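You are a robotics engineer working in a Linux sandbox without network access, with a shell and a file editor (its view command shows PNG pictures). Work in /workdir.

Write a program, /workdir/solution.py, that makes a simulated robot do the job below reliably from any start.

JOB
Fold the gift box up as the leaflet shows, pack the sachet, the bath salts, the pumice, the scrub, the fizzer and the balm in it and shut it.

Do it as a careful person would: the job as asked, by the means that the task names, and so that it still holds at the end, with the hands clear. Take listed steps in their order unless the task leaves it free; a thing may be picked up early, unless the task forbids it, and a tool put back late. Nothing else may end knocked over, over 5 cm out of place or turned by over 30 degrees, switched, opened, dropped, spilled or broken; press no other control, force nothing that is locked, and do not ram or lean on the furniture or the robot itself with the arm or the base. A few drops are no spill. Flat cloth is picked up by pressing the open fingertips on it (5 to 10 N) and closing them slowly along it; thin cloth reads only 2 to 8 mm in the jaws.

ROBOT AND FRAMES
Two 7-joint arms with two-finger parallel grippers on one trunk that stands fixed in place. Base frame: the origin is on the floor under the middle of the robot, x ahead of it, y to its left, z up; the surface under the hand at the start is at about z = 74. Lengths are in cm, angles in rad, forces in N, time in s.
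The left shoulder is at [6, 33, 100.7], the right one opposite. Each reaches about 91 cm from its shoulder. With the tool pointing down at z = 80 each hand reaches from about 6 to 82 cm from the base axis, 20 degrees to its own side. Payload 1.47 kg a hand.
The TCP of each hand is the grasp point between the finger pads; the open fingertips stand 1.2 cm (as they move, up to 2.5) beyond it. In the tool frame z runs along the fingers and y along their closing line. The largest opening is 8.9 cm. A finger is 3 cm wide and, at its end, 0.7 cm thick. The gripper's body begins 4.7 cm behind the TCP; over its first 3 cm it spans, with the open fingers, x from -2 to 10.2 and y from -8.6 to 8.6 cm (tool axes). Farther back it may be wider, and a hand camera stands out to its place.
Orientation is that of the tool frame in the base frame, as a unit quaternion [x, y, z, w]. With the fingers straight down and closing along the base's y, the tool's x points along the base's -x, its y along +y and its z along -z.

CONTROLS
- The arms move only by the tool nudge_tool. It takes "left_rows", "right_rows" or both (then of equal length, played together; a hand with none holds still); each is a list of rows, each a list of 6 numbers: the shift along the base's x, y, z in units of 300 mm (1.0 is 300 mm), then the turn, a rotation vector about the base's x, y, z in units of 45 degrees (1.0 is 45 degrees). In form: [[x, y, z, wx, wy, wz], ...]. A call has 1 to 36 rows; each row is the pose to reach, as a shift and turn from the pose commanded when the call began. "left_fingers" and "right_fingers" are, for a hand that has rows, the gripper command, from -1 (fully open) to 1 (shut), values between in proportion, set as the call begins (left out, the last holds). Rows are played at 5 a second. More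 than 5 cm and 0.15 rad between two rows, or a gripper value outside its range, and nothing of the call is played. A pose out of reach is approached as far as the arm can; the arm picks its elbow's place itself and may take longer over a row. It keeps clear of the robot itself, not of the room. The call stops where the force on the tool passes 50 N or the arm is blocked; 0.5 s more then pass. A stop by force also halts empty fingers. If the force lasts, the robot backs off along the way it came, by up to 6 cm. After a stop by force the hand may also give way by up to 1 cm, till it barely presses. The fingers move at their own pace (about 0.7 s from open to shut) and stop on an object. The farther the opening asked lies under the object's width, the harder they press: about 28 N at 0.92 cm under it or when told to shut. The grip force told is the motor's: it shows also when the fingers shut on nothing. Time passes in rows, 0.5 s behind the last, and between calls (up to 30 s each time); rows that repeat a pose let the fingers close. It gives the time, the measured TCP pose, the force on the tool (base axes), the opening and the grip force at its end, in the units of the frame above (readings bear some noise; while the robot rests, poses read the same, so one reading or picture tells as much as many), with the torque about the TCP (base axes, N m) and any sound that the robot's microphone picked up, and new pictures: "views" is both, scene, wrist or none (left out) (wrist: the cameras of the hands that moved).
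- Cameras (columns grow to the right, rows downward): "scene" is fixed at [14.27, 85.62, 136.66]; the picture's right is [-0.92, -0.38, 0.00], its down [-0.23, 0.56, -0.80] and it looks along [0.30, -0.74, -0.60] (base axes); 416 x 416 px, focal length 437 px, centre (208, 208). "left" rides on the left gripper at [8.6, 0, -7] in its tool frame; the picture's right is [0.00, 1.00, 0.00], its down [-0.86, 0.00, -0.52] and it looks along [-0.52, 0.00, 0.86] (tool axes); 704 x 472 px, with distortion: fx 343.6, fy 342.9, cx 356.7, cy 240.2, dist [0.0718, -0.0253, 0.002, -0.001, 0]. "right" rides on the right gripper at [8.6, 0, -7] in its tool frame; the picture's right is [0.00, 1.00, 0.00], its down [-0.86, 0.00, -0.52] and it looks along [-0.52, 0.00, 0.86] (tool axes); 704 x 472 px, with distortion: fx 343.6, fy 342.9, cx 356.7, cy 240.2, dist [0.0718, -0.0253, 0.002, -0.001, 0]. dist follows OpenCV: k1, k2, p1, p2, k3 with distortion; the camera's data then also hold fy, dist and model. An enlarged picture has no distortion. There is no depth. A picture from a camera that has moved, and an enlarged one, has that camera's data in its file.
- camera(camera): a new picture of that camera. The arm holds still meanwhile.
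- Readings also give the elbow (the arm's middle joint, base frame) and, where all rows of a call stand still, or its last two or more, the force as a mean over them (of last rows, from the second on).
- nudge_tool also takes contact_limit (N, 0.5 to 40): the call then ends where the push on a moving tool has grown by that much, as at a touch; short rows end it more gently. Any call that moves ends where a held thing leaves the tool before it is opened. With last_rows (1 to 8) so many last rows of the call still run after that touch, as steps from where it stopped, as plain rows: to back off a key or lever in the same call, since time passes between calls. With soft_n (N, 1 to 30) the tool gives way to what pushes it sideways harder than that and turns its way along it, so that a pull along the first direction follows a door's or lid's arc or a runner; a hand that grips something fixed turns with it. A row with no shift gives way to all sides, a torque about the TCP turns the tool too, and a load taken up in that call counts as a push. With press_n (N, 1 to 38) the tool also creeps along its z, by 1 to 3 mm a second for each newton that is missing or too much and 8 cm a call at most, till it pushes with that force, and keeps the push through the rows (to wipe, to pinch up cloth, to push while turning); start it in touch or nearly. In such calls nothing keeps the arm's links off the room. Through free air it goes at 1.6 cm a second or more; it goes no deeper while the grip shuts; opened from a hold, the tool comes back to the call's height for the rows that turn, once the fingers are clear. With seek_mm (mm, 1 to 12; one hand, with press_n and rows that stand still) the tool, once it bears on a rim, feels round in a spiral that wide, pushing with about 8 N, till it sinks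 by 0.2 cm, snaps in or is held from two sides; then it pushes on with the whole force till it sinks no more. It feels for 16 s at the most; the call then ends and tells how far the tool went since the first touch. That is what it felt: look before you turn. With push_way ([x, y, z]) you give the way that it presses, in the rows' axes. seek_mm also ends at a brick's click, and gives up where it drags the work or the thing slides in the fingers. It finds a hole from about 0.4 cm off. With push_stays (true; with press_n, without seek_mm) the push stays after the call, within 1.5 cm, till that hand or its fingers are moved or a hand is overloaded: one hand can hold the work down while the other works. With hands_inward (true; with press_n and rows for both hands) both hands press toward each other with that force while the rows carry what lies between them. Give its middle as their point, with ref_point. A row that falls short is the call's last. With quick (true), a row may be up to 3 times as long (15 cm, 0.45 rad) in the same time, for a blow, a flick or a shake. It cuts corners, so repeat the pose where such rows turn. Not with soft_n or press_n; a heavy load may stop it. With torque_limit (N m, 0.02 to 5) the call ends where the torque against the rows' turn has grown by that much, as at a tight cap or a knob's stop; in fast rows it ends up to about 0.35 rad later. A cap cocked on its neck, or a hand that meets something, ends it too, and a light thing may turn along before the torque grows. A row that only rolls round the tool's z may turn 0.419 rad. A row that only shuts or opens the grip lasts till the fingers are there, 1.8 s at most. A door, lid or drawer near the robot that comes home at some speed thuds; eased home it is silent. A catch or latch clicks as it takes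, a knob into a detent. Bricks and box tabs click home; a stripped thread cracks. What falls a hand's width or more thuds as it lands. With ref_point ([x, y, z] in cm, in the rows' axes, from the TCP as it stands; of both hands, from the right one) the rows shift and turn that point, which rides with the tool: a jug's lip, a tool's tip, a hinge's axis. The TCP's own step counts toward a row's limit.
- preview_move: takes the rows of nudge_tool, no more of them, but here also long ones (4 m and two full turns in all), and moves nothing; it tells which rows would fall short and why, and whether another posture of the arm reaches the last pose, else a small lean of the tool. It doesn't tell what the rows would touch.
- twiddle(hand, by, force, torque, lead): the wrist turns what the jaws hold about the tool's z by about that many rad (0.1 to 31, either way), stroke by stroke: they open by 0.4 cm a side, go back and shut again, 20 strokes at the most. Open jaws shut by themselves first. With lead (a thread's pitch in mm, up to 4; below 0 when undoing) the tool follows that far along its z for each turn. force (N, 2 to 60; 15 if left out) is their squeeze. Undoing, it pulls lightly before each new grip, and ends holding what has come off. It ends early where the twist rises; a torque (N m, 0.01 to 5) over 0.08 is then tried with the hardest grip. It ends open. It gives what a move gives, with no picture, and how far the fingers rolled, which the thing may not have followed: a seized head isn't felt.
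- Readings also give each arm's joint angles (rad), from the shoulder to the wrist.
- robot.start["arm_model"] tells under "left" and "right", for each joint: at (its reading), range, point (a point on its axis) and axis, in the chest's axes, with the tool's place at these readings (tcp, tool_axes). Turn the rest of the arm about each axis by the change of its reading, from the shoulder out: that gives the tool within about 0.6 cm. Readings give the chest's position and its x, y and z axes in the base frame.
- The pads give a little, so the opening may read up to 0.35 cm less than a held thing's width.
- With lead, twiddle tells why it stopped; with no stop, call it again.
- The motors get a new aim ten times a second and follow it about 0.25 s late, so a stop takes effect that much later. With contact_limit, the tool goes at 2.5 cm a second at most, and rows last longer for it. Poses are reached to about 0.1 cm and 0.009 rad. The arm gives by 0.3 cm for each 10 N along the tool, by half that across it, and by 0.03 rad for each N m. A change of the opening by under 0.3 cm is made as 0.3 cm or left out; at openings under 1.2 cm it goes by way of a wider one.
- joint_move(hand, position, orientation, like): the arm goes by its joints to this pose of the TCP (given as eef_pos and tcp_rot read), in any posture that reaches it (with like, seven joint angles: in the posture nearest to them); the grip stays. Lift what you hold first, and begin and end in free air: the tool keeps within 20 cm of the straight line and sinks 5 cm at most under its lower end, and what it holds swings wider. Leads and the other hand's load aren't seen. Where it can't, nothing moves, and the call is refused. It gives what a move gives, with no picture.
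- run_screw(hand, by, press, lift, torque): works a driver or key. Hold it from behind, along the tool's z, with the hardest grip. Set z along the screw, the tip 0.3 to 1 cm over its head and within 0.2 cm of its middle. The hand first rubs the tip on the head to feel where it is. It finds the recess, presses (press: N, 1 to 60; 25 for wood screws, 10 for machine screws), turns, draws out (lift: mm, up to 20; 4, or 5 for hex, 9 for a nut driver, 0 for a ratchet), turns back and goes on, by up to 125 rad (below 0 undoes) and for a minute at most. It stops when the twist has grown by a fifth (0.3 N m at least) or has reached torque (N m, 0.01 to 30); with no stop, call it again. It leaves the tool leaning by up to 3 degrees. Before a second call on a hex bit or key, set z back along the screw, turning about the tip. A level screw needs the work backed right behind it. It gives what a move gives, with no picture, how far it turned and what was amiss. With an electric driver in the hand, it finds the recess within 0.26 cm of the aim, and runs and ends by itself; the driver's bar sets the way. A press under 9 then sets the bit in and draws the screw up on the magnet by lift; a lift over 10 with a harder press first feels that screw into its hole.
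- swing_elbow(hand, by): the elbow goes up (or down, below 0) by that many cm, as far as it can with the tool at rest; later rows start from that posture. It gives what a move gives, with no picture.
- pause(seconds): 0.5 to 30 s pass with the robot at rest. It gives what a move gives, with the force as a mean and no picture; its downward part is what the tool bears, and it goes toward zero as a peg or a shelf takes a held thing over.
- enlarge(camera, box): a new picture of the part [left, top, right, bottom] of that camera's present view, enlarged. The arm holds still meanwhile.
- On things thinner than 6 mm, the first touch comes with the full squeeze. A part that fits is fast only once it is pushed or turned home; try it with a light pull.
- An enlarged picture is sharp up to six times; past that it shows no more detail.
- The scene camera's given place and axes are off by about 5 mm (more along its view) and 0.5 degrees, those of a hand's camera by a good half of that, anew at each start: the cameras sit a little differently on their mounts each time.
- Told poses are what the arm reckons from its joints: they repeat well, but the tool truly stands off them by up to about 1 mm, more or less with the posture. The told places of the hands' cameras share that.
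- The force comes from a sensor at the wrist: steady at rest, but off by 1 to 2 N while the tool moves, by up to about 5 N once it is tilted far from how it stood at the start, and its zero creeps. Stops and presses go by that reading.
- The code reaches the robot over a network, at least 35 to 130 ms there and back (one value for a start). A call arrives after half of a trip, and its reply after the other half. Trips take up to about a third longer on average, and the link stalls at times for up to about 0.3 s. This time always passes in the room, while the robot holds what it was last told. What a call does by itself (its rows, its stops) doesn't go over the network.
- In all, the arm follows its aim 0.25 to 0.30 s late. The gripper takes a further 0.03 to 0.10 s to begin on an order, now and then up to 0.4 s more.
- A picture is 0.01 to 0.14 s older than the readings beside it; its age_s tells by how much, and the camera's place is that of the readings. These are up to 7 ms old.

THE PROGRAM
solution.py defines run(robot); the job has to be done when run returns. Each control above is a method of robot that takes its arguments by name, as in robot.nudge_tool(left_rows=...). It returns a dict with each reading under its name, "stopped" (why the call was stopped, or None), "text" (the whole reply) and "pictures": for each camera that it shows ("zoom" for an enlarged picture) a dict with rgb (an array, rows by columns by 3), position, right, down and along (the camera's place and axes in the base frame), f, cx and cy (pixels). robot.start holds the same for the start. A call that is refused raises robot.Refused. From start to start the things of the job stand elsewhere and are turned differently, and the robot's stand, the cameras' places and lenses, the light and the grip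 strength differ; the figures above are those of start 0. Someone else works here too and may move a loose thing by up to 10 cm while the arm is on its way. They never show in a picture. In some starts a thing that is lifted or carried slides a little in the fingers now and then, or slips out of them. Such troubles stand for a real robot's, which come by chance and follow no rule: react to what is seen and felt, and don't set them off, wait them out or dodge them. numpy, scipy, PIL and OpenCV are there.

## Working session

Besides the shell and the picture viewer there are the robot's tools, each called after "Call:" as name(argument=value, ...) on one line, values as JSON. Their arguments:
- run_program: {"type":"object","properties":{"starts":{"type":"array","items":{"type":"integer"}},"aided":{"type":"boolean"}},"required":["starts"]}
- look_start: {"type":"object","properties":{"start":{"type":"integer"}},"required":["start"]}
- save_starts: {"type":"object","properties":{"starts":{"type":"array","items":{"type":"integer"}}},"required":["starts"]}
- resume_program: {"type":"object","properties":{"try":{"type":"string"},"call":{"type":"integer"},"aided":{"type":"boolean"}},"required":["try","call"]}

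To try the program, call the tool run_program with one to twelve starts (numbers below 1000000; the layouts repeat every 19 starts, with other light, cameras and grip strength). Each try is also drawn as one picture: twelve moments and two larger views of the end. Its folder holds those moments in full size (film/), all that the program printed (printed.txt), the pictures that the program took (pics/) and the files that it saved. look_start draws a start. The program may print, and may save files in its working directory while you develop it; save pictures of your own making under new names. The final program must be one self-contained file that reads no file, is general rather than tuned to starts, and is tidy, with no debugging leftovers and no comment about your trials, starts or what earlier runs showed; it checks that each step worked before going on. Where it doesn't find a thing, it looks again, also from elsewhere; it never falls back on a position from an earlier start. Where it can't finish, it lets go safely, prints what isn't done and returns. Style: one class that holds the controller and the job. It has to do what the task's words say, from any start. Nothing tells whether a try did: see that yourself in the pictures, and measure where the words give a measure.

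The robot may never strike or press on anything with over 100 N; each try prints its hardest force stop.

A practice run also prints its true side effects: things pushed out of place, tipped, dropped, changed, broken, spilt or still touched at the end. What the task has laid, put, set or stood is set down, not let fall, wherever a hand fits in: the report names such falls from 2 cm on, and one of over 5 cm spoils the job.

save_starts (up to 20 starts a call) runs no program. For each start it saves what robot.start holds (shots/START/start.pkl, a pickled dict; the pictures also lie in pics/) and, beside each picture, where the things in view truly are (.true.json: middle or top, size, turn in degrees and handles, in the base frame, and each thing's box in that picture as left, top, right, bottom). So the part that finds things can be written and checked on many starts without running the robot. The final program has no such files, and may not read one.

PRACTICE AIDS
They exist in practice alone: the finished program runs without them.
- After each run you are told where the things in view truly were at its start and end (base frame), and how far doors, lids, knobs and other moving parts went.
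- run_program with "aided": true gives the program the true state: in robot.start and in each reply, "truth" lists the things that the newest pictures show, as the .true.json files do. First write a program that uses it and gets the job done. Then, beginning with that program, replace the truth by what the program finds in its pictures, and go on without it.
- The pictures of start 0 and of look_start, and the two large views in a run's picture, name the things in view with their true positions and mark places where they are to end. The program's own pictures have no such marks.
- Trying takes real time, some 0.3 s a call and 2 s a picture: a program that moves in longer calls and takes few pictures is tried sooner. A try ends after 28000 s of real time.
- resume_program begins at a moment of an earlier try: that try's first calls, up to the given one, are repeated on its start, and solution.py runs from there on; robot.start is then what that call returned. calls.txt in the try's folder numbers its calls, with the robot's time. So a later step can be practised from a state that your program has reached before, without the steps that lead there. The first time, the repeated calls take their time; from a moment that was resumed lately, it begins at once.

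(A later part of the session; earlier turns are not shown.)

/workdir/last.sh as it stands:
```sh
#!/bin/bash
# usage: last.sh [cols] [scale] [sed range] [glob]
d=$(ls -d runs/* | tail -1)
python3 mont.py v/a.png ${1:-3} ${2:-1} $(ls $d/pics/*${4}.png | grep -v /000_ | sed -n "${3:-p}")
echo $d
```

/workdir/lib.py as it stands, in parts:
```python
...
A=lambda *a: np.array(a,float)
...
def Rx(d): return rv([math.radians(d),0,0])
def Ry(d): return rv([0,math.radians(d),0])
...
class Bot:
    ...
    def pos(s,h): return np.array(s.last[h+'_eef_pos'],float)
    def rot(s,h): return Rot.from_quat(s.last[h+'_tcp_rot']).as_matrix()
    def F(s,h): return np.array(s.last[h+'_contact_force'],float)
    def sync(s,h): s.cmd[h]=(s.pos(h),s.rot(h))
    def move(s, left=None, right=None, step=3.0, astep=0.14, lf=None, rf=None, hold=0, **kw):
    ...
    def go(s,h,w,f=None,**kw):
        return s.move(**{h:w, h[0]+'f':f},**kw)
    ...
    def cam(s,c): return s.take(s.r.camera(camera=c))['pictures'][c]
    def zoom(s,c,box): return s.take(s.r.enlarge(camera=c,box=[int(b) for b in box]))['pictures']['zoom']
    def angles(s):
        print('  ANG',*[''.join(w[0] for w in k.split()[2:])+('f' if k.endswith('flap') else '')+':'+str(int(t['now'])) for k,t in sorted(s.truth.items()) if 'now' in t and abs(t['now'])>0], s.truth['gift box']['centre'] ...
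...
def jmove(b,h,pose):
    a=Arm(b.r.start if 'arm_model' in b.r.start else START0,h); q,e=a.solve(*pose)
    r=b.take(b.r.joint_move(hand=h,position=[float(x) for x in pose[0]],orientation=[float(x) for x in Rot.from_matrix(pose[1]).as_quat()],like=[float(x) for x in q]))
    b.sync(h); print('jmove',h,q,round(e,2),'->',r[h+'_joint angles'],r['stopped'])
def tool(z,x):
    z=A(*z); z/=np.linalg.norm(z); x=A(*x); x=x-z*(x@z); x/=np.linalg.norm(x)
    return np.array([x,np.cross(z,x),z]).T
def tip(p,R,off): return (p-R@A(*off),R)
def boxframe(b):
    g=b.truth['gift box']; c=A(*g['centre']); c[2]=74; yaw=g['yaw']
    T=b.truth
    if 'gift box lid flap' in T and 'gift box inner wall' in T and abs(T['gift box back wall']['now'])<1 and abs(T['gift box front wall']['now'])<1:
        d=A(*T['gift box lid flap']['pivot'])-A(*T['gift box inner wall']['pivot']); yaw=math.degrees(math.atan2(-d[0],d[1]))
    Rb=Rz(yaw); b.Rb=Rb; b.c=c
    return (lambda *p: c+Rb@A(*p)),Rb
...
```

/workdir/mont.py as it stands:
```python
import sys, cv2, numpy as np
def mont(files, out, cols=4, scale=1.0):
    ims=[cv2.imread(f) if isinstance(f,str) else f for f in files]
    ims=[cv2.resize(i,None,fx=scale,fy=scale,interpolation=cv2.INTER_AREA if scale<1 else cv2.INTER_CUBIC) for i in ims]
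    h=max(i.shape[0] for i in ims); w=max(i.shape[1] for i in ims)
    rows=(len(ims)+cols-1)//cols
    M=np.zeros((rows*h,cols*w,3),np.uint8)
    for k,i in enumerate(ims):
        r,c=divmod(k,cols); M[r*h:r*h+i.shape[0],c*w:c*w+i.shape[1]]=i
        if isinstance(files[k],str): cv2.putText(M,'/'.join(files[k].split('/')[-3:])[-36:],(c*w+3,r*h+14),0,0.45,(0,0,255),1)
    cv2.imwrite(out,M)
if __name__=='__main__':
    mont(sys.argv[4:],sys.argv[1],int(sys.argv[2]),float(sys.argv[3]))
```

View /workdir/v/a.png

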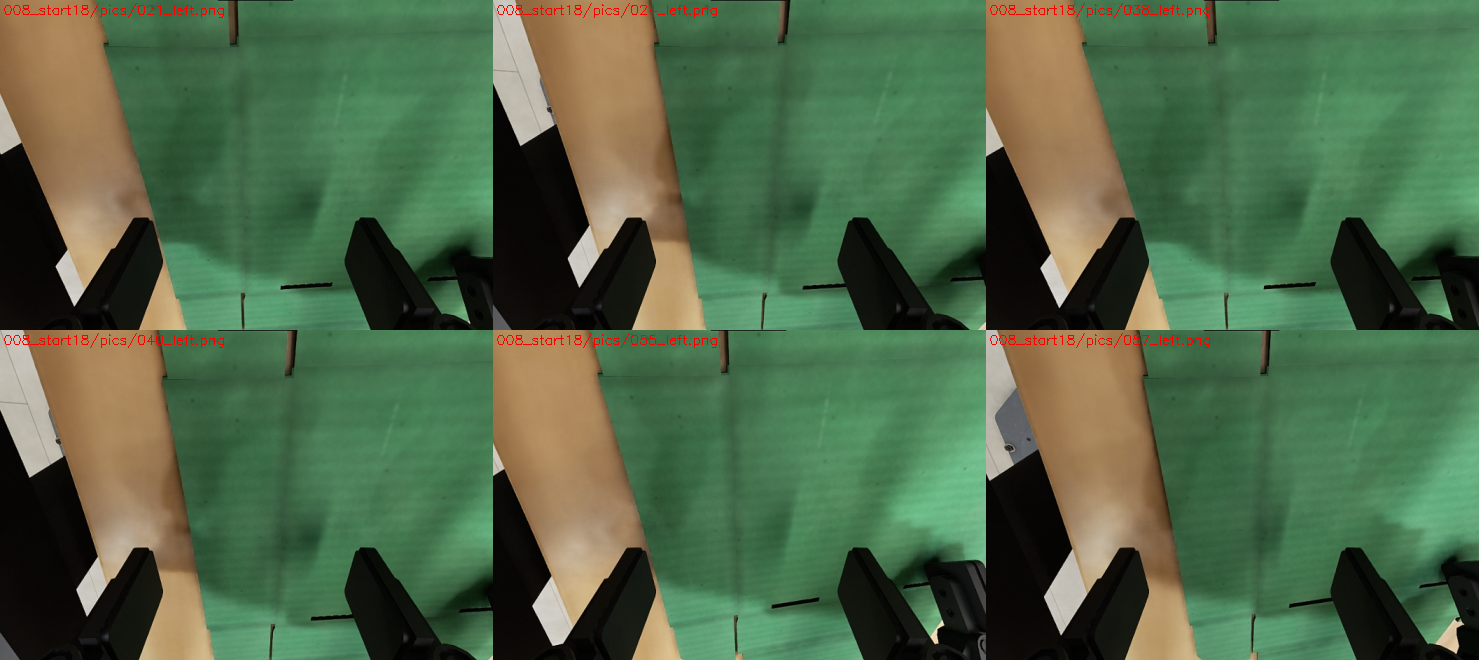

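```bash
cd /workdir; cat >> lib.py <<'E'
def project(p,X):
    d=X-p['position']; z=d@p['along']; x=d@p['right']/z; y=d@p['down']/z
    if p.get('dist') is not None:
        k1,k2,p1,p2,k3=p['dist']; r=x*x+y*y; g=1+k1*r+k2*r*r+k3*r**3
        x,y=x*g+2*p1*x*y+p2*(r+2*x*x), y*g+p1*(r+2*y*y)+2*p2*x*y
    return np.stack([p['cx']+p['f']*x,p['cy']+p.get('fy',p['f'])*y],-1)
E
cat > e3.py <<'E'
def run(robot):
    b=Bot(robot); B,Rb=boxframe(b)
    Rh=Rb@tool((0,math.sin(.7),-math.cos(.7)),(0,1,1))
    b.move(lf=0,rf=0)
    Rl=Rb@tool((0,0,-1),(0,1,0))
    T=(0,0,2.5)
    P=(0,0.55,2.5)
    jmove(b,'left',tip(B(-16,0,14),Rl,P))
    jmove(b,'right',tip(B(5,-4,8),Rh,T))
    b.move(right=tip(B(5,-4,1.6),Rh,T),hold=1); b.rep()
    r=b.go('right',b.cmd['right'],hold=8,press_n=25,push_way=[0,0,-1],push_stays=True); b.sync('right'); b.rep('hold')
    def pp(): return Rb.T@(b.pos('left')+b.rot('left')@A(*P)-b.c)
    def rep(t): print(t,pp(),Rb.T@A(*b.last.get('left_mean force',b.F('left'))))
    for phi,over in ((0,0.5),(3,0.5),(6,0.5)):
        print('phi',phi,over)
        Rl=Rb@Ry(-phi)@tool((0,0,-1),(0,1,0))
        b.go('left',tip(B(-14.8,0,0.8),Rl,P),hold=1)
        r=b.go('left',tip(B(-14.8,0,-0.6),Rl,P),step=0.1,contact_limit=2); rep('touch')
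        z0=pp()[2]+0.03
        b.go('left',tip(B(-14.3,0,z0),Rl,P),step=0.2,hold=2); rep('edge')
        x=-14.3+over
        b.go('left',tip(B(x,0,z0),Rl,P),step=0.2,hold=2); rep('load')
        for a in (4,8,12,16,20,25):
            r=4.8; c=math.cos(math.radians(a)); s=math.sin(math.radians(a))
            b.go('left',tip(B(x+r-r*c,0,z0+r*s),Rl,P),hold=2); rep(a)
        b.cam('left'); b.angles()
        b.go('left',tip(B(-15.5,0,2),Rl,P),hold=1); b.cam('left'); b.angles()
    # finger pictures
    b.move(left=tip(B(-5,12,20),Rb@tool((0,0,-1),(0,1,0)),T),right=tip(B(0,-15,20),Rh,T),rf=8.89)
    Rc=Rb@Rx(90-31.1)@tool((0,0,-1),(0,1,0)); Rc=Rb@tool((0,math.cos(math.radians(-31.1)),math.sin(math.radians(31.1))),(0,0,1))
    b.go('right',(B(-5,-4,22)-Rc@A(8.6,0,-7),Rc),hold=2); p=b.cam('right'); print(Rb.T@p['along'])
    for f in (0,4):
        b.move(lf=f,hold=4); b.rep()
        u,v=project(p,b.pos('left')); b.zoom('right',[u-105,v-80,u+105,v+60])
    b.cam('right')
    b.go('left',tip(B(-5,12,20),Rb@tool((0,0,-1),(1,0,0)),T),f=0,hold=2); b.rep()
    u,v=project(p,b.pos('left')); b.zoom('right',[u-105,v-80,u+105,v+60]); b.cam('right')
E
cat lib.py e3.py > solution.py
```

```text
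(no output)
```

Call:
run_program(starts=[18], aided=true)

```text
start 18: the program ran to its end; ended at 74 s after 55 calls; force stops 0; side effects: gift box inner is still touched; picture: runs/009_start18/film.png
truly, at the start (base frame, cm): gift box middle [42.1, 22.1, 74.1], turned 5.0 degrees; sachet middle [61.7, -12.1, 75.6], turned -85.0 degrees; gift box inside top [42.1, 22.3, 74.3], turned 5.0 degrees; bath salts middle [44.2, -20.8, 75.7], turned -94.0 degrees; pumice middle [52.9, -12.0, 75.5], turned -89.0 degrees; scrub middle [44.1, -12.2, 75.6], turned -97.0 degrees; fizzer middle [61.8, -20.8, 75.6], turned -89.0 degrees; balm middle [53.0, -20.8, 75.4], turned -79.0 degrees; gift box front wall middle [43.1, 11.6, 74.1], turned to -0.0 degrees (shut 90.0, open 0.0); gift box wall top middle [43.3, 8.9, 74.1], turned to -0.0 degrees (shut 90.0, open 0.0); gift box left side middle [30.1, 21.0, 74.1], turned to 0.0 degrees (shut 90.0, open 0.0); gift box right side middle [54.1, 23.2, 74.1], turned to 0.0 degrees (shut 90.0, open 0.0); gift box inner wall middle [43.6, 6.2, 74.1], turned to 0.0 degrees (shut 90.0, open 0.0); gift box back wall middle [41.1, 32.7, 74.1], turned to -0.0 degrees (shut 90.0, open 0.0); gift box left front ear middle [31.1, 10.3, 74.1], turned to -0.0 degrees (shut 90.0, open 0.0); gift box right front ear middle [55.1, 12.5, 74.1], turned to -0.0 degrees (shut 90.0, open 0.0)
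truly, at the end (base frame, cm): gift box middle [42.8, 22.6, 74.2], turned 6.0 degrees; gift box inside top [42.7, 22.8, 74.3], turned 6.0 degrees; gift box back wall middle [41.7, 33.1, 74.2], turned to 0.0 degrees (shut 90.0, open 0.0); gift box left back ear middle [29.7, 31.9, 74.2], turned to 0.0 degrees (shut 90.0, open 0.0); gift box left side middle [30.8, 21.4, 74.2], turned to 0.0 degrees (shut 90.0, open 0.0); gift box lid middle [40.7, 43.1, 74.2], turned to 0.0 degrees (shut 90.0, open 0.0); gift box left lid wing middle [29.7, 42.3, 74.2], turned to 0.0 degrees (shut 90.0, open 0.0); gift box front wall middle [43.8, 12.1, 74.2], turned to -0.0 degrees (shut 90.0, open 0.0); gift box left front ear middle [31.8, 10.7, 74.2], turned to 0.0 degrees (shut 90.0, open 0.0); gift box right back ear middle [53.7, 34.2, 74.2], turned to 0.0 degrees (shut 90.0, open 0.0); gift box right side middle [54.8, 23.8, 74.2], turned to 0.0 degrees (shut 90.0, open 0.0); gift box wall top middle [44.1, 9.3, 74.1], turned to -0.1 degrees (shut 90.0, open 0.0); gift box right lid wing middle [51.7, 44.5, 74.2], turned to 0.0 degrees (shut 90.0, open 0.0); gift box inner wall middle [44.3, 6.7, 74.1], turned to 0.1 degrees (shut 90.0, open 0.0); gift box lid flap middle [39.8, 52.7, 74.2], turned to 0.0 degrees (shut 90.0, open 0.0); gift box right front ear middle [55.8, 13.1, 74.2], turned to 0.0 degrees (shut 90.0, open 0.0)
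truly, parts that move: gift box front wall turns from 90 (shut) to 0 (open) degrees: -0 at the start, -0 to -0 on the way, -0 at the end; gift box wall top turns from 90 (shut) to 0 (open) degrees: -0 at the start, -0.1 to -0 on the way, -0.1 at the end; gift box left side turns from 90 (shut) to 0 (open) degrees: 0 at the start, 0 to 0 on the way, 0 at the end; gift box right side turns from 90 (shut) to 0 (open) degrees: 0 at the start, 0 to 0 on the way, 0 at the end; gift box inner wall turns from 90 (shut) to 0 (open) degrees: 0 at the start, 0 to 0.1 on the way, 0.1 at the end; gift box back wall turns from 90 (shut) to 0 (open) degrees: -0 at the start, -0 to -0 on the way, 0 at the end; gift box left front ear turns from 90 (shut) to 0 (open) degrees: -0 at the start, -0 to -0 on the way, 0 at the end; gift box right front ear turns from 90 (shut) to 0 (open) degrees: -0 at the start, -0 to -0 on the way, 0 at the end
jmove left [ 0.56 -0.84  0.    2.89  0.    1.09  2.22] 0.0 -> [0.522, -0.843, 0.038, 2.894, 0.037, 1.091, 2.189] None
jmove right [ 0.77  0.56  0.    1.8   1.11  0.59 -1.78] 0.0 -> [0.74, 0.56, 0.042, 1.806, 1.094, 0.571, -1.778] None
 | l [-16.57  -0.05  14.06] e0.02 F[0.  0.3 0. ] o0.0 | r [ 4.94 -4.02  1.67] e0.06 F[2.  0.3 0.3] o0.0
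hold | l [-16.62  -0.06  14.07] e0.05 F[-0.1  0.2  0.1] o0.0 | r [ 5.15 -3.78  1.22] e0.00 F[-3.1 -5.1 18.9] o0.0
phi 0 0.5
STOP stopped in row 11 (left hand): the force on the tool changed by as muc
touch [-14.88  -0.01  -0.06] [ 0.09 -0.11  0.4 ]
edge [-14.21   0.09   0.11] [-1.92  0.73  4.68]
load [-13.77  -0.02   0.2 ] [-4.63 -0.22  7.94]
4 [-13.68   0.02   0.32] [-0.05 -0.03  0.02]
8 [-13.7    0.     0.63] [-0.06 -0.   -0.17]
12 [-13.62   0.01   0.94] [-0.16  0.21 -0.21]
16 [-13.56   0.06   1.25] [-0.06  0.1   0.02]
20 [-13.44  -0.01   1.6 ] [0.09 0.2  0.13]
25 [-13.31   0.07   1.95] [0.1  0.11 0.1 ]
  ANG [42.3, 22.4, 74.1] 5.0 0
  ANG [42.3, 22.4, 74.1] 5.0 0
phi 3 0.5
STOP stopped in row 10 (left hand): the force on the tool changed by as muc
touch [-14.75   0.01  -0.01] [0.  0.  0.1]
edge [-14.22   0.06   0.01] [-0.53  0.09  1.08]
load [-13.86  -0.01   0.19] [-3.93  0.    6.78]
4 [-13.8   0.    0.3] [0.11 0.03 0.18]
8 [-13.75   0.02   0.62] [0.12 0.17 0.16]
12 [-13.68   0.02   0.97] [ 0.1   0.06 -0.04]
16 [-13.6    0.04   1.27] [0.22 0.12 0.22]
20 [-13.45   0.02   1.67] [ 0.14  0.06 -0.09]
25 [-13.33   0.05   1.99] [ 0.05 -0.04  0.  ]
  ANG [42.3, 22.4, 74.1] 6.0 0
  ANG [42.3, 22.4, 74.1] 6.0 0
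phi 6 0.5
STOP stopped in row 9 (left hand): the force on the tool changed by as much
touch [-14.77  -0.03   0.03] [0.52 0.16 1.8 ]
edge [-14.34   0.04   0.05] [0.19 0.04 0.21]
load [-13.8    0.02   0.21] [-3.07  0.21  6.02]
4 [-13.78   0.05   0.34] [ 0.02  0.11 -0.01]
8 [-13.78   0.03   0.7 ] [0.16 0.11 0.19]
12 [-13.7    0.04   1.04] [0.1  0.21 0.09]
16 [-13.64   0.07   1.36] [0.2  0.21 0.19]
20 [-13.5    0.05   1.7 ] [0.14 0.17 0.18]
25 [-13.35   0.03   2.11] [0.29 0.37 0.14]
  ANG [42.4, 22.4, 74.1] 6.0 0
  ANG [42.4, 22.4, 74.1] 6.0 0
[-0.01  1.   -0.01]
 | l [-5.05 12.08 20.04] e0.10 F[ 0.3 -0.1 -0.2] o0.0 | r [-5.05  7.36 17.82] e1.06 F[ 3.5 -3.4  0.4] o8.88
 | l [-5.   12.09 20.09] e0.09 F[ 0.1 -0.1 -0.2] o4.0 | r [-5.05  7.36 17.82] e1.06 F[ 3.5 -3.4  0.4] o8.88
 | l [-4.95 12.04 20.06] e0.06 F[ 0.2 -0.2 -0.1] o0.0 | r [-5.05  7.36 17.82] e1.06 F[ 3.4 -3.4  0.3] o8.88
```

```bash
cd /workdir; ./last.sh 3 0.8
```

```text
runs/009_start18
```

View /workdir/v/a.png

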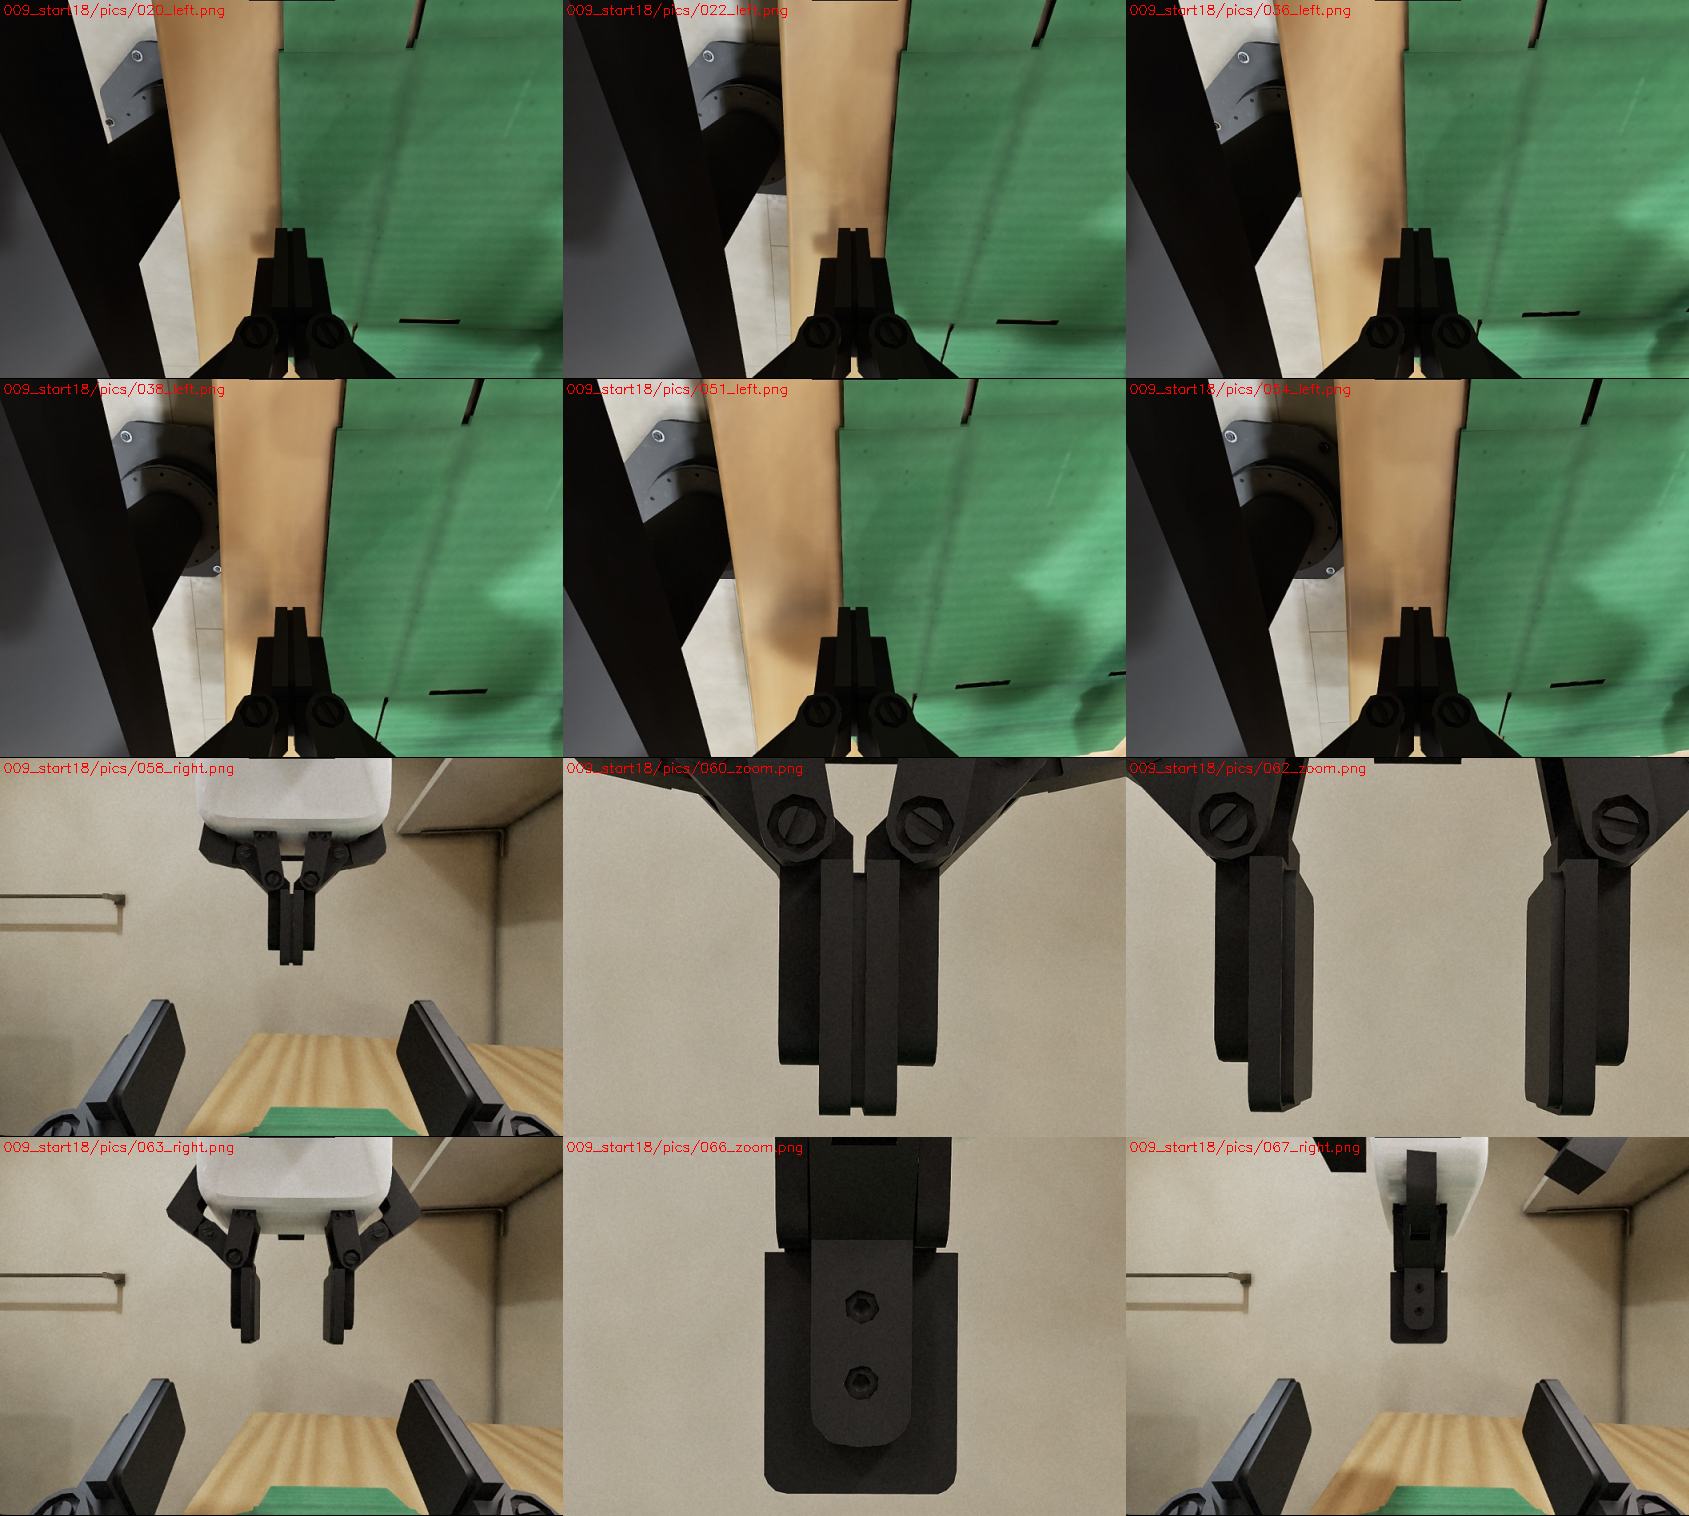

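```bash
cd /workdir; cat > e3.py <<'E'
def run(robot):
    b=Bot(robot); B,Rb=boxframe(b)
    Rh=Rb@tool((0,math.sin(.7),-math.cos(.7)),(0,1,1))
    b.move(lf=0,rf=0)
    Rl=Rb@tool((0,0,-1),(0,1,0))
    T=(0,0,2.5)
    P=(0,0.6,2.5)
    jmove(b,'left',tip(B(-16,0,14),Rl,P))
    jmove(b,'right',tip(B(5,0,8),Rh,T))
    b.move(right=tip(B(5,0,1.6),Rh,T),hold=1); b.rep()
    r=b.go('right',b.cmd['right'],hold=8,press_n=20,push_way=[0,0,-1],push_stays=True); b.sync('right'); b.rep('hold')
    b.go('left',tip(B(-14.8,0,5),Rl,P),hold=1); b.cam('left'); b.cam('scene'); B,Rb=boxframe(b); b.angles()
    def pp(): return Rb.T@(b.pos('left')+b.rot('left')@A(*P)-b.c)
    def rep(t): print(t,pp(),(Rb.T@A(*b.last.get('left_mean force',b.F('left')))).round(1))
    for phi,z0 in ((0,0.05),(0,0.12),(5,0.1),(-8,0.05)):
        print('phi',phi,z0)
        Rl=Rb@Ry(-phi)@tool((0,0,-1),(0,1,0))
        b.go('left',tip(B(-15,0,0.8),Rl,P),hold=1)
        b.go('left',tip(B(-15,0,z0),Rl,P),step=0.2,hold=2); rep('low')
        for x in np.arange(-14.7,-13.75,0.12):
            b.go('left',tip(B(x,0,z0),Rl,P),hold=2); rep(round(x,2))
        b.go('left',tip(B(-15,0,0.8),Rl,P),hold=1); b.cam('left'); b.angles(); B,Rb=boxframe(b)
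E
cat lib.py e3.py > solution.py
```

```text
(no output)
```

Call:
run_program(starts=[18], aided=true)

```text
start 18: the program ran to its end; ended at 71 s after 56 calls; force stops 0; side effects: gift box is still touched; picture: runs/010_start18/film.png
truly, at the start (base frame, cm): gift box middle [42.1, 22.1, 74.1], turned 5.0 degrees; sachet middle [61.7, -12.1, 75.6], turned -85.0 degrees; gift box inside top [42.1, 22.3, 74.3], turned 5.0 degrees; bath salts middle [44.2, -20.8, 75.7], turned -94.0 degrees; pumice middle [52.9, -12.0, 75.5], turned -89.0 degrees; scrub middle [44.1, -12.2, 75.6], turned -97.0 degrees; fizzer middle [61.8, -20.8, 75.6], turned -89.0 degrees; balm middle [53.0, -20.8, 75.4], turned -79.0 degrees; gift box front wall middle [43.1, 11.6, 74.1], turned to -0.0 degrees (shut 90.0, open 0.0); gift box wall top middle [43.3, 8.9, 74.1], turned to -0.0 degrees (shut 90.0, open 0.0); gift box left side middle [30.1, 21.0, 74.1], turned to 0.0 degrees (shut 90.0, open 0.0); gift box right side middle [54.1, 23.2, 74.1], turned to 0.0 degrees (shut 90.0, open 0.0); gift box inner wall middle [43.6, 6.2, 74.1], turned to 0.0 degrees (shut 90.0, open 0.0); gift box back wall middle [41.1, 32.7, 74.1], turned to -0.0 degrees (shut 90.0, open 0.0); gift box left front ear middle [31.1, 10.3, 74.1], turned to -0.0 degrees (shut 90.0, open 0.0); gift box right front ear middle [55.1, 12.5, 74.1], turned to -0.0 degrees (shut 90.0, open 0.0)
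truly, at the end (base frame, cm): gift box middle [42.4, 22.4, 74.1], turned 5.0 degrees; sachet middle [61.7, -12.1, 75.6], turned -85.0 degrees; gift box inside top [42.4, 22.6, 74.3], turned 5.0 degrees; scrub middle [44.1, -12.2, 75.6], turned -97.0 degrees; gift box left side middle [30.4, 21.3, 74.1], turned to -0.0 degrees (shut 90.0, open 0.0); gift box right side middle [54.4, 23.6, 74.2], turned to 0.0 degrees (shut 90.0, open 0.0); gift box front wall middle [43.3, 11.9, 74.2], turned to 0.0 degrees (shut 90.0, open 0.0); gift box left back ear middle [29.4, 31.8, 74.2], turned to 0.0 degrees (shut 90.0, open 0.0); gift box left front ear middle [31.4, 10.6, 74.2], turned to 0.0 degrees (shut 90.0, open 0.0); gift box right front ear middle [55.4, 12.9, 74.2], turned to 0.0 degrees (shut 90.0, open 0.0); gift box wall top middle [43.6, 9.2, 74.2], turned to -0.0 degrees (shut 90.0, open 0.0); gift box back wall middle [41.4, 33.0, 74.1], turned to 0.0 degrees (shut 90.0, open 0.0); gift box right back ear middle [53.4, 34.0, 74.2], turned to 0.0 degrees (shut 90.0, open 0.0); gift box inner wall middle [43.8, 6.5, 74.2], turned to -0.0 degrees (shut 90.0, open 0.0); gift box left lid wing middle [29.5, 42.3, 74.2], turned to 0.0 degrees (shut 90.0, open 0.0); gift box leaflet middle [69.8, 26.0, 87.3], turned -90.0 degrees
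truly, parts that move: gift box front wall turns from 90 (shut) to 0 (open) degrees: -0 at the start, -0 to -0 on the way, 0 at the end; gift box wall top turns from 90 (shut) to 0 (open) degrees: -0 at the start, -0 to -0 on the way, -0 at the end; gift box left side turns from 90 (shut) to 0 (open) degrees: 0 at the start, 0 to 0 on the way, -0 at the end; gift box right side turns from 90 (shut) to 0 (open) degrees: 0 at the start, 0 to 0 on the way, 0 at the end; gift box inner wall turns from 90 (shut) to 0 (open) degrees: 0 at the start, 0 to 0 on the way, -0 at the end; gift box back wall turns from 90 (shut) to 0 (open) degrees: -0 at the start, -0 to -0 on the way, 0 at the end; gift box left front ear turns from 90 (shut) to 0 (open) degrees: -0 at the start, -0 to -0 on the way, 0 at the end; gift box right front ear turns from 90 (shut) to 0 (open) degrees: -0 at the start, -0 to -0 on the way, 0 at the end
jmove left [ 0.56 -0.84  0.    2.89  0.    1.09  2.22] 0.0 -> [0.518, -0.845, 0.04, 2.896, 0.037, 1.093, 2.187] None
jmove right [ 0.83  0.63  0.    1.69  1.07  0.57 -1.69] 0.0 -> [0.794, 0.634, 0.04, 1.693, 1.045, 0.56, -1.684] None
 | l [-16.6    0.02  14.07] e0.03 F[-0.1  0.2 -0.1] o0.0 | r [ 4.94 -0.08  1.64] e0.07 F[ 1.8 -0.1  0.1] o0.0
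hold | l [-16.64   0.01  14.09] e0.07 F[-0.2  0.2 -0.1] o0.0 | r [5.13 0.1  1.25] e0.00 F[-2.4 -4.4 15.9] o0.0
  ANG [42.3, 22.3, 74.1] 5.0 0
phi 0 0.05
low [-15.02  -0.11   0.04] [ 0.1 -0.2  0.2]
-14.7 [-14.75  -0.04   0.05] [0.2 0.  0.1]
-14.58 [-14.61  -0.03   0.09] [ 0.1 -0.   0.1]
-14.46 [-14.51  -0.03   0.11] [ 0.   0.1 -0.1]
-14.34 [-14.4   -0.04   0.16] [-0.6  0.1  0.6]
-14.22 [-14.3   -0.06   0.19] [-1.8  0.   3.2]
-14.1 [-14.1   -0.1    0.19] [-2.   0.6  3.4]
-13.98 [-14.06  -0.11   0.18] [-1.9  0.2  3. ]
-13.86 [-13.88  -0.09   0.2 ] [-1.7 -0.4  3.3]
  ANG [42.3, 22.4, 74.1] 5.0 0
phi 0 0.12
low [-14.98  -0.09   0.18] [-0.  -0.2  0.2]
-14.7 [-14.74  -0.02   0.19] [-0.1  0.1  0.2]
-14.58 [-14.68  -0.07   0.2 ] [-0.1  0.1  0.1]
-14.46 [-14.51  -0.06   0.22] [-0.2 -0.1 -0. ]
-14.34 [-14.4   -0.04   0.18] [-0.  -0.1  0.2]
-14.22 [-14.27  -0.04   0.2 ] [-1.   0.   2.1]
-14.1 [-14.15  -0.12   0.21] [0.3 0.  0.5]
-13.98 [-14.03  -0.08   0.19] [-1.6 -0.3  2.9]
-13.86 [-13.96  -0.08   0.2 ] [-1.8 -0.1  3.2]
  ANG [42.3, 22.4, 74.1] 5.0 0
phi 5 0.1
low [-15.08  -0.08   0.15] [ 0.2 -0.2  0.4]
-14.7 [-14.74  -0.07   0.19] [0.1 0.2 0.2]
-14.58 [-14.61  -0.01   0.16] [0.2 0.1 0.2]
-14.46 [-14.53  -0.01   0.19] [-0.   0.3  0.2]
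-14.34 [-14.35  -0.11   0.12] [-0.3  0.4  1. ]
-14.22 [-14.31  -0.06   0.19] [-0.7  0.2  1.5]
-14.1 [-14.14  -0.05   0.21] [-2.  -0.   3.5]
-13.98 [-14.01  -0.06   0.23] [-1.7  0.2  2.9]
-13.86 [-13.92  -0.07   0.25] [-1.9  0.1  3.1]
  ANG [42.4, 22.4, 74.1] 5.0 0
phi -8 0.05
low [-15.    -0.04   0.11] [ 0.2 -0.3 -0.1]
-14.7 [-14.71  -0.1    0.13] [ 0.2 -0.1 -0.3]
-14.58 [-14.56  -0.08   0.07] [ 0.1 -0.1 -0.4]
-14.46 [-14.5   -0.07   0.1 ] [-0.5 -0.1  0.3]
-14.34 [-14.4   -0.03   0.15] [-1.4 -0.3  1.9]
-14.22 [-14.22  -0.04   0.18] [-1.9 -0.   3.1]
-14.1 [-14.19  -0.04   0.17] [-1.7 -0.7  2.9]
-13.98 [-14.05  -0.05   0.18] [-2.1 -0.   3.4]
-13.86 [-13.9   -0.02   0.18] [-1.8 -0.8  2.9]
  ANG [42.4, 22.4, 74.1] 5.0 0
```

```bash
cd /workdir; cat > e3.py <<'E'
def run(robot):
    b=Bot(robot); B,Rb=boxframe(b)
    Rh=Rb@tool((0,math.sin(.7),-math.cos(.7)),(0,1,1))
    b.move(lf=0,rf=0)
    Rl=Rb@tool((0,0,-1),(0,1,0))
    T=(0,0,2.5)
    P=(0,0.6,2.5)
    jmove(b,'left',tip(B(-16,0,14),Rl,P))
    jmove(b,'right',tip(B(5,0,8),Rh,T))
    b.move(right=tip(B(5,0,1.6),Rh,T),hold=1); b.rep()
    r=b.go('right',b.cmd['right'],hold=8,press_n=20,push_way=[0,0,-1],push_stays=True); b.sync('right'); b.rep('hold')
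    b.go('left',tip(B(-14.8,0,5),Rl,P),hold=1); b.cam('left'); b.cam('scene'); B,Rb=boxframe(b); b.angles()
    def pp(): return Rb.T@(b.pos('left')+b.rot('left')@A(*P)-b.c)
    def rep(t): print(t,pp(),(Rb.T@A(*b.last.get('left_mean force',b.F('left')))).round(1))
    for phi,over,adv in ((0,0.3,0.15),(0,0.45,0.1),(-6,0.35,0.15),(3,0.35,0.15)):
        print('phi',phi,over,adv)
        Rl=Rb@Ry(-phi)@tool((0,0,-1),(0,1,0))
        b.go('left',tip(B(-15,0,0.8),Rl,P),hold=1)
        b.go('left',tip(B(-15,0,0.1),Rl,P),step=0.2,hold=1)
        b.go('left',b.cmd['left'],hold=4,press_n=2,push_way=[0,0,-1]); rep('low')
        x=-14.5+over
        b.go('left',tip(B(x,0,0.1),Rl,P),step=0.1,hold=2,press_n=2,push_way=[0,0,-1]); rep('edge')
        z0=pp()[2]
        # the press moved the commanded pose: take it as the measured height less the give
        b.cmd['left']=tip(B(x,0,z0-0.06),Rl,P)
        for a in (3,6,10,15,20,25):
            r=4.8; c=math.cos(math.radians(a)); s=math.sin(math.radians(a))
            b.go('left',tip(B(x+r-r*c+adv,0,z0+r*s),Rl,P),hold=2); rep(a)
        b.cam('left'); b.angles()
        b.sync('left')
        b.go('left',tip(B(-15.5,0,2),Rl,P),hold=1); b.cam('left'); b.angles(); B,Rb=boxframe(b)
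E
cat lib.py e3.py > solution.py
```

```text
(no output)
```

Call:
run_program(starts=[18], aided=true)

```text
start 18: the program ran to its end; ended at 78 s after 60 calls; force stops 0; side effects: gift box is still touched; picture: runs/011_start18/film.png
truly, at the start (base frame, cm): gift box middle [42.1, 22.1, 74.1], turned 5.0 degrees; sachet middle [61.7, -12.1, 75.6], turned -85.0 degrees; gift box inside top [42.1, 22.3, 74.3], turned 5.0 degrees; bath salts middle [44.2, -20.8, 75.7], turned -94.0 degrees; pumice middle [52.9, -12.0, 75.5], turned -89.0 degrees; scrub middle [44.1, -12.2, 75.6], turned -97.0 degrees; fizzer middle [61.8, -20.8, 75.6], turned -89.0 degrees; balm middle [53.0, -20.8, 75.4], turned -79.0 degrees; gift box front wall middle [43.1, 11.6, 74.1], turned to -0.0 degrees (shut 90.0, open 0.0); gift box wall top middle [43.3, 8.9, 74.1], turned to -0.0 degrees (shut 90.0, open 0.0); gift box left side middle [30.1, 21.0, 74.1], turned to 0.0 degrees (shut 90.0, open 0.0); gift box right side middle [54.1, 23.2, 74.1], turned to 0.0 degrees (shut 90.0, open 0.0); gift box inner wall middle [43.6, 6.2, 74.1], turned to 0.0 degrees (shut 90.0, open 0.0); gift box back wall middle [41.1, 32.7, 74.1], turned to -0.0 degrees (shut 90.0, open 0.0); gift box left front ear middle [31.1, 10.3, 74.1], turned to -0.0 degrees (shut 90.0, open 0.0); gift box right front ear middle [55.1, 12.5, 74.1], turned to -0.0 degrees (shut 90.0, open 0.0)
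truly, at the end (base frame, cm): gift box middle [42.7, 22.6, 74.1], turned 5.0 degrees; sachet middle [61.7, -12.1, 75.6], turned -85.0 degrees; gift box inside top [42.7, 22.7, 74.3], turned 5.0 degrees; bath salts middle [44.2, -20.8, 75.7], turned -94.0 degrees; scrub middle [44.1, -12.2, 75.6], turned -97.0 degrees; gift box left side middle [30.7, 21.6, 74.1], turned to -0.0 degrees (shut 90.0, open 0.0); gift box right side middle [54.7, 23.6, 74.2], turned to 0.0 degrees (shut 90.0, open 0.0); gift box front wall middle [43.6, 12.0, 74.2], turned to 0.0 degrees (shut 90.0, open 0.0); gift box right front ear middle [55.6, 12.9, 74.2], turned to 0.0 degrees (shut 90.0, open 0.0); gift box left back ear middle [29.8, 32.1, 74.2], turned to 0.0 degrees (shut 90.0, open 0.0); gift box left front ear middle [31.6, 10.9, 74.2], turned to 0.0 degrees (shut 90.0, open 0.0); gift box wall top middle [43.8, 9.3, 74.2], turned to -0.0 degrees (shut 90.0, open 0.0); gift box back wall middle [41.8, 33.1, 74.1], turned to 0.0 degrees (shut 90.0, open 0.0); gift box right back ear middle [53.8, 34.1, 74.2], turned to 0.0 degrees (shut 90.0, open 0.0); gift box inner wall middle [44.0, 6.6, 74.2], turned to -0.0 degrees (shut 90.0, open 0.0); gift box left lid wing middle [30.0, 42.5, 74.2], turned to 0.0 degrees (shut 90.0, open 0.0)
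truly, parts that move: gift box front wall turns from 90 (shut) to 0 (open) degrees: -0 at the start, -0 to -0 on the way, 0 at the end; gift box wall top turns from 90 (shut) to 0 (open) degrees: -0 at the start, -0 to -0 on the way, -0 at the end; gift box left side turns from 90 (shut) to 0 (open) degrees: 0 at the start, 0 to 9.6 on the way, -0 at the end; gift box right side turns from 90 (shut) to 0 (open) degrees: 0 at the start, 0 to 0 on the way, 0 at the end; gift box inner wall turns from 90 (shut) to 0 (open) degrees: 0 at the start, 0 to 0 on the way, -0 at the end; gift box back wall turns from 90 (shut) to 0 (open) degrees: -0 at the start, -0 to -0 on the way, 0 at the end; gift box left front ear turns from 90 (shut) to 0 (open) degrees: -0 at the start, -0 to -0 on the way, 0 at the end; gift box right front ear turns from 90 (shut) to 0 (open) degrees: -0 at the start, -0 to -0 on the way, 0 at the end
jmove left [ 0.56 -0.84  0.    2.89  0.    1.09  2.22] 0.0 -> [0.518, -0.845, 0.04, 2.896, 0.037, 1.093, 2.187] None
jmove right [ 0.83  0.63  0.    1.69  1.07  0.57 -1.69] 0.0 -> [0.806, 0.634, 0.026, 1.693, 1.045, 0.567, -1.676] None
 | l [-16.61   0.01  14.07] e0.04 F[-0.1  0.3  0.3] o0.0 | r [ 4.93 -0.04  1.64] e0.08 F[ 1.8 -0.2  0.1] o0.0
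hold | l [-16.64  -0.    14.09] e0.08 F[-0.1  0.2  0.2] o0.0 | r [5.13 0.12 1.26] e0.00 F[-2.3 -4.2 15.7] o0.0
  ANG [42.3, 22.3, 74.1] 5.0 0
phi 0 0.3 0.15
low [-15.    -0.09  -0.08] [0.3 0.4 1.2]
edge [-14.41  -0.02  -0.07] [-4.8 -0.1  2.4]
3 [-14.31   0.07   0.14] [-3.9 -0.1 -0.8]
6 [-14.3    0.07   0.27] [-3.4  1.  -1.3]
10 [-14.02  -0.05   0.81] [-0.   0.1  0. ]
15 [-13.92  -0.09   1.24] [ 0.1 -0.1  0. ]
20 [-13.79  -0.03   1.64] [0.2 0.2 0.1]
25 [-13.59  -0.09   2.01] [ 0.1  0.  -0.1]
  ANG ls:0 [42.5, 22.4, 74.1] 5.0 0
  ANG ls:0 [42.5, 22.4, 74.1] 5.0 0
phi 0 0.45 0.1
low [-14.99  -0.01  -0.1 ] [0.  0.4 1.4]
edge [-14.31   0.1   -0.07] [-6.1 -0.2  1.7]
3 [-14.28   0.08   0.19] [-5.4  0.3 -0.8]
6 [-14.24   0.13   0.45] [-5.4  0.  -1.5]
10 [-14.21   0.13   0.75] [-4.8  0.2 -2. ]
15 [-13.79   0.02   1.3 ] [ 0. -0.  0.]
20 [-13.64  -0.02   1.73] [ 0.1  0.1 -0. ]
25 [-13.46   0.01   2.15] [0.  0.2 0.1]
  ANG [42.6, 22.5, 74.1] 5.0 0
  ANG [42.6, 22.5, 74.1] 5.0 0
phi -6 0.35 0.15
low [-15.06   0.01  -0.09] [-0.4 -0.2  1.4]
edge [-14.44   0.01  -0.11] [-5.6 -1.7  2.7]
3 [-14.37   0.11   0.07] [-5.9 -1.3 -0.7]
6 [-14.36   0.11   0.26] [-5.  -0.2 -1.3]
10 [-14.32   0.12   0.59] [-4.3 -0.1 -2.1]
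15 [-13.86   0.     1.16] [ 0.2  0.1 -0.1]
20 [-13.79  -0.     1.58] [ 0.1  0.1 -0.2]
25 [-13.61  -0.02   2.01] [ 0.1 -0.  -0.5]
  ANG [42.7, 22.6, 74.1] 5.0 0
  ANG [42.7, 22.6, 74.1] 5.0 0
phi 3 0.35 0.15
low [-14.98  -0.02  -0.03] [ 0.1 -0.   2.1]
edge [-14.12  -0.02   0.22] [-1.7  0.2  3.2]
3 [-14.     0.01   0.58] [ 0.2 -0.  -0. ]
6 [-13.99  -0.     0.78] [ 0.1 -0.  -0.1]
10 [-13.93  -0.01   1.14] [ 0.2 -0.1  0.1]
15 [-13.83  -0.05   1.58] [ 0.   0.1 -0.1]
20 [-13.68   0.02   1.91] [-0.1  0.1  0. ]
25 [-13.5   -0.05   2.31] [0.2 0.1 0.1]
  ANG [42.7, 22.6, 74.1] 5.0 0
  ANG [42.7, 22.6, 74.1] 5.0 0
```

```bash
cd /workdir; cat > e3.py <<'E'
def run(robot):
    b=Bot(robot); B,Rb=boxframe(b)
    Rh=Rb@tool((0,math.sin(.7),-math.cos(.7)),(0,1,1))
    b.move(lf=0,rf=0)
    Rl=Rb@tool((0,0,-1),(0,1,0))
    T=(0,0,2.5)
    P=(0,0.6,2.5)
    jmove(b,'left',tip(B(-16,0,14),Rl,P))
    jmove(b,'right',tip(B(1,-1,8),Rh,T))
    b.move(right=tip(B(1,-1,1.6),Rh,T),hold=1); b.rep()
    r=b.go('right',b.cmd['right'],hold=8,press_n=30,push_way=[0,0,-1],push_stays=True); b.sync('right'); b.rep('hold')
    b.go('left',tip(B(-14.8,0,5),Rl,P),hold=1); b.cam('left'); b.cam('scene'); B,Rb=boxframe(b); b.angles()
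    def pp(): return Rb.T@(b.pos('left')+b.rot('left')@A(*P)-b.c)
    def rep(t): print(t,pp(),(Rb.T@A(*b.last.get('left_mean force',b.F('left')))).round(1))
    for phi,over,adv in ((-4,0.7,0.4),):
        print('phi',phi,over,adv)
        Rl=Rb@Ry(-phi)@tool((0,0,-1),(0,1,0))
        b.go('left',tip(B(-15,0,0.8),Rl,P),hold=1)
        b.go('left',tip(B(-15,0,0.1),Rl,P),step=0.2,hold=1)
        b.go('left',b.cmd['left'],hold=4,press_n=3,push_way=[0,0,-1]); rep('low')
        x=-14.5+over
        b.go('left',tip(B(x,0,0.1),Rl,P),step=0.15,hold=2,press_n=3,push_way=[0,0,-1]); rep('edge')
        z0=pp()[2]
        b.cmd['left']=tip(B(x,0,z0-0.1),Rl,P)
        for a in (4,8,12,16,20,25,30,35,40,45,50,60):
            r=4.8-over-adv*min(1,a/20); c=math.cos(math.radians(a)); s=math.sin(math.radians(a))
            b.go('left',tip(B(-9.7-r*c,0,z0+r*s+0.2*min(1,a/20)),Rl,P),hold=2); rep(a)
            if a in (20,40,60): b.cam('left'); b.angles()
        b.go('left',tip(B(-15.5,0,6),Rl,P),hold=1); b.cam('left'); b.angles(); B,Rb=boxframe(b)
E
cat lib.py e3.py > solution.py
```

```text
(no output)
```

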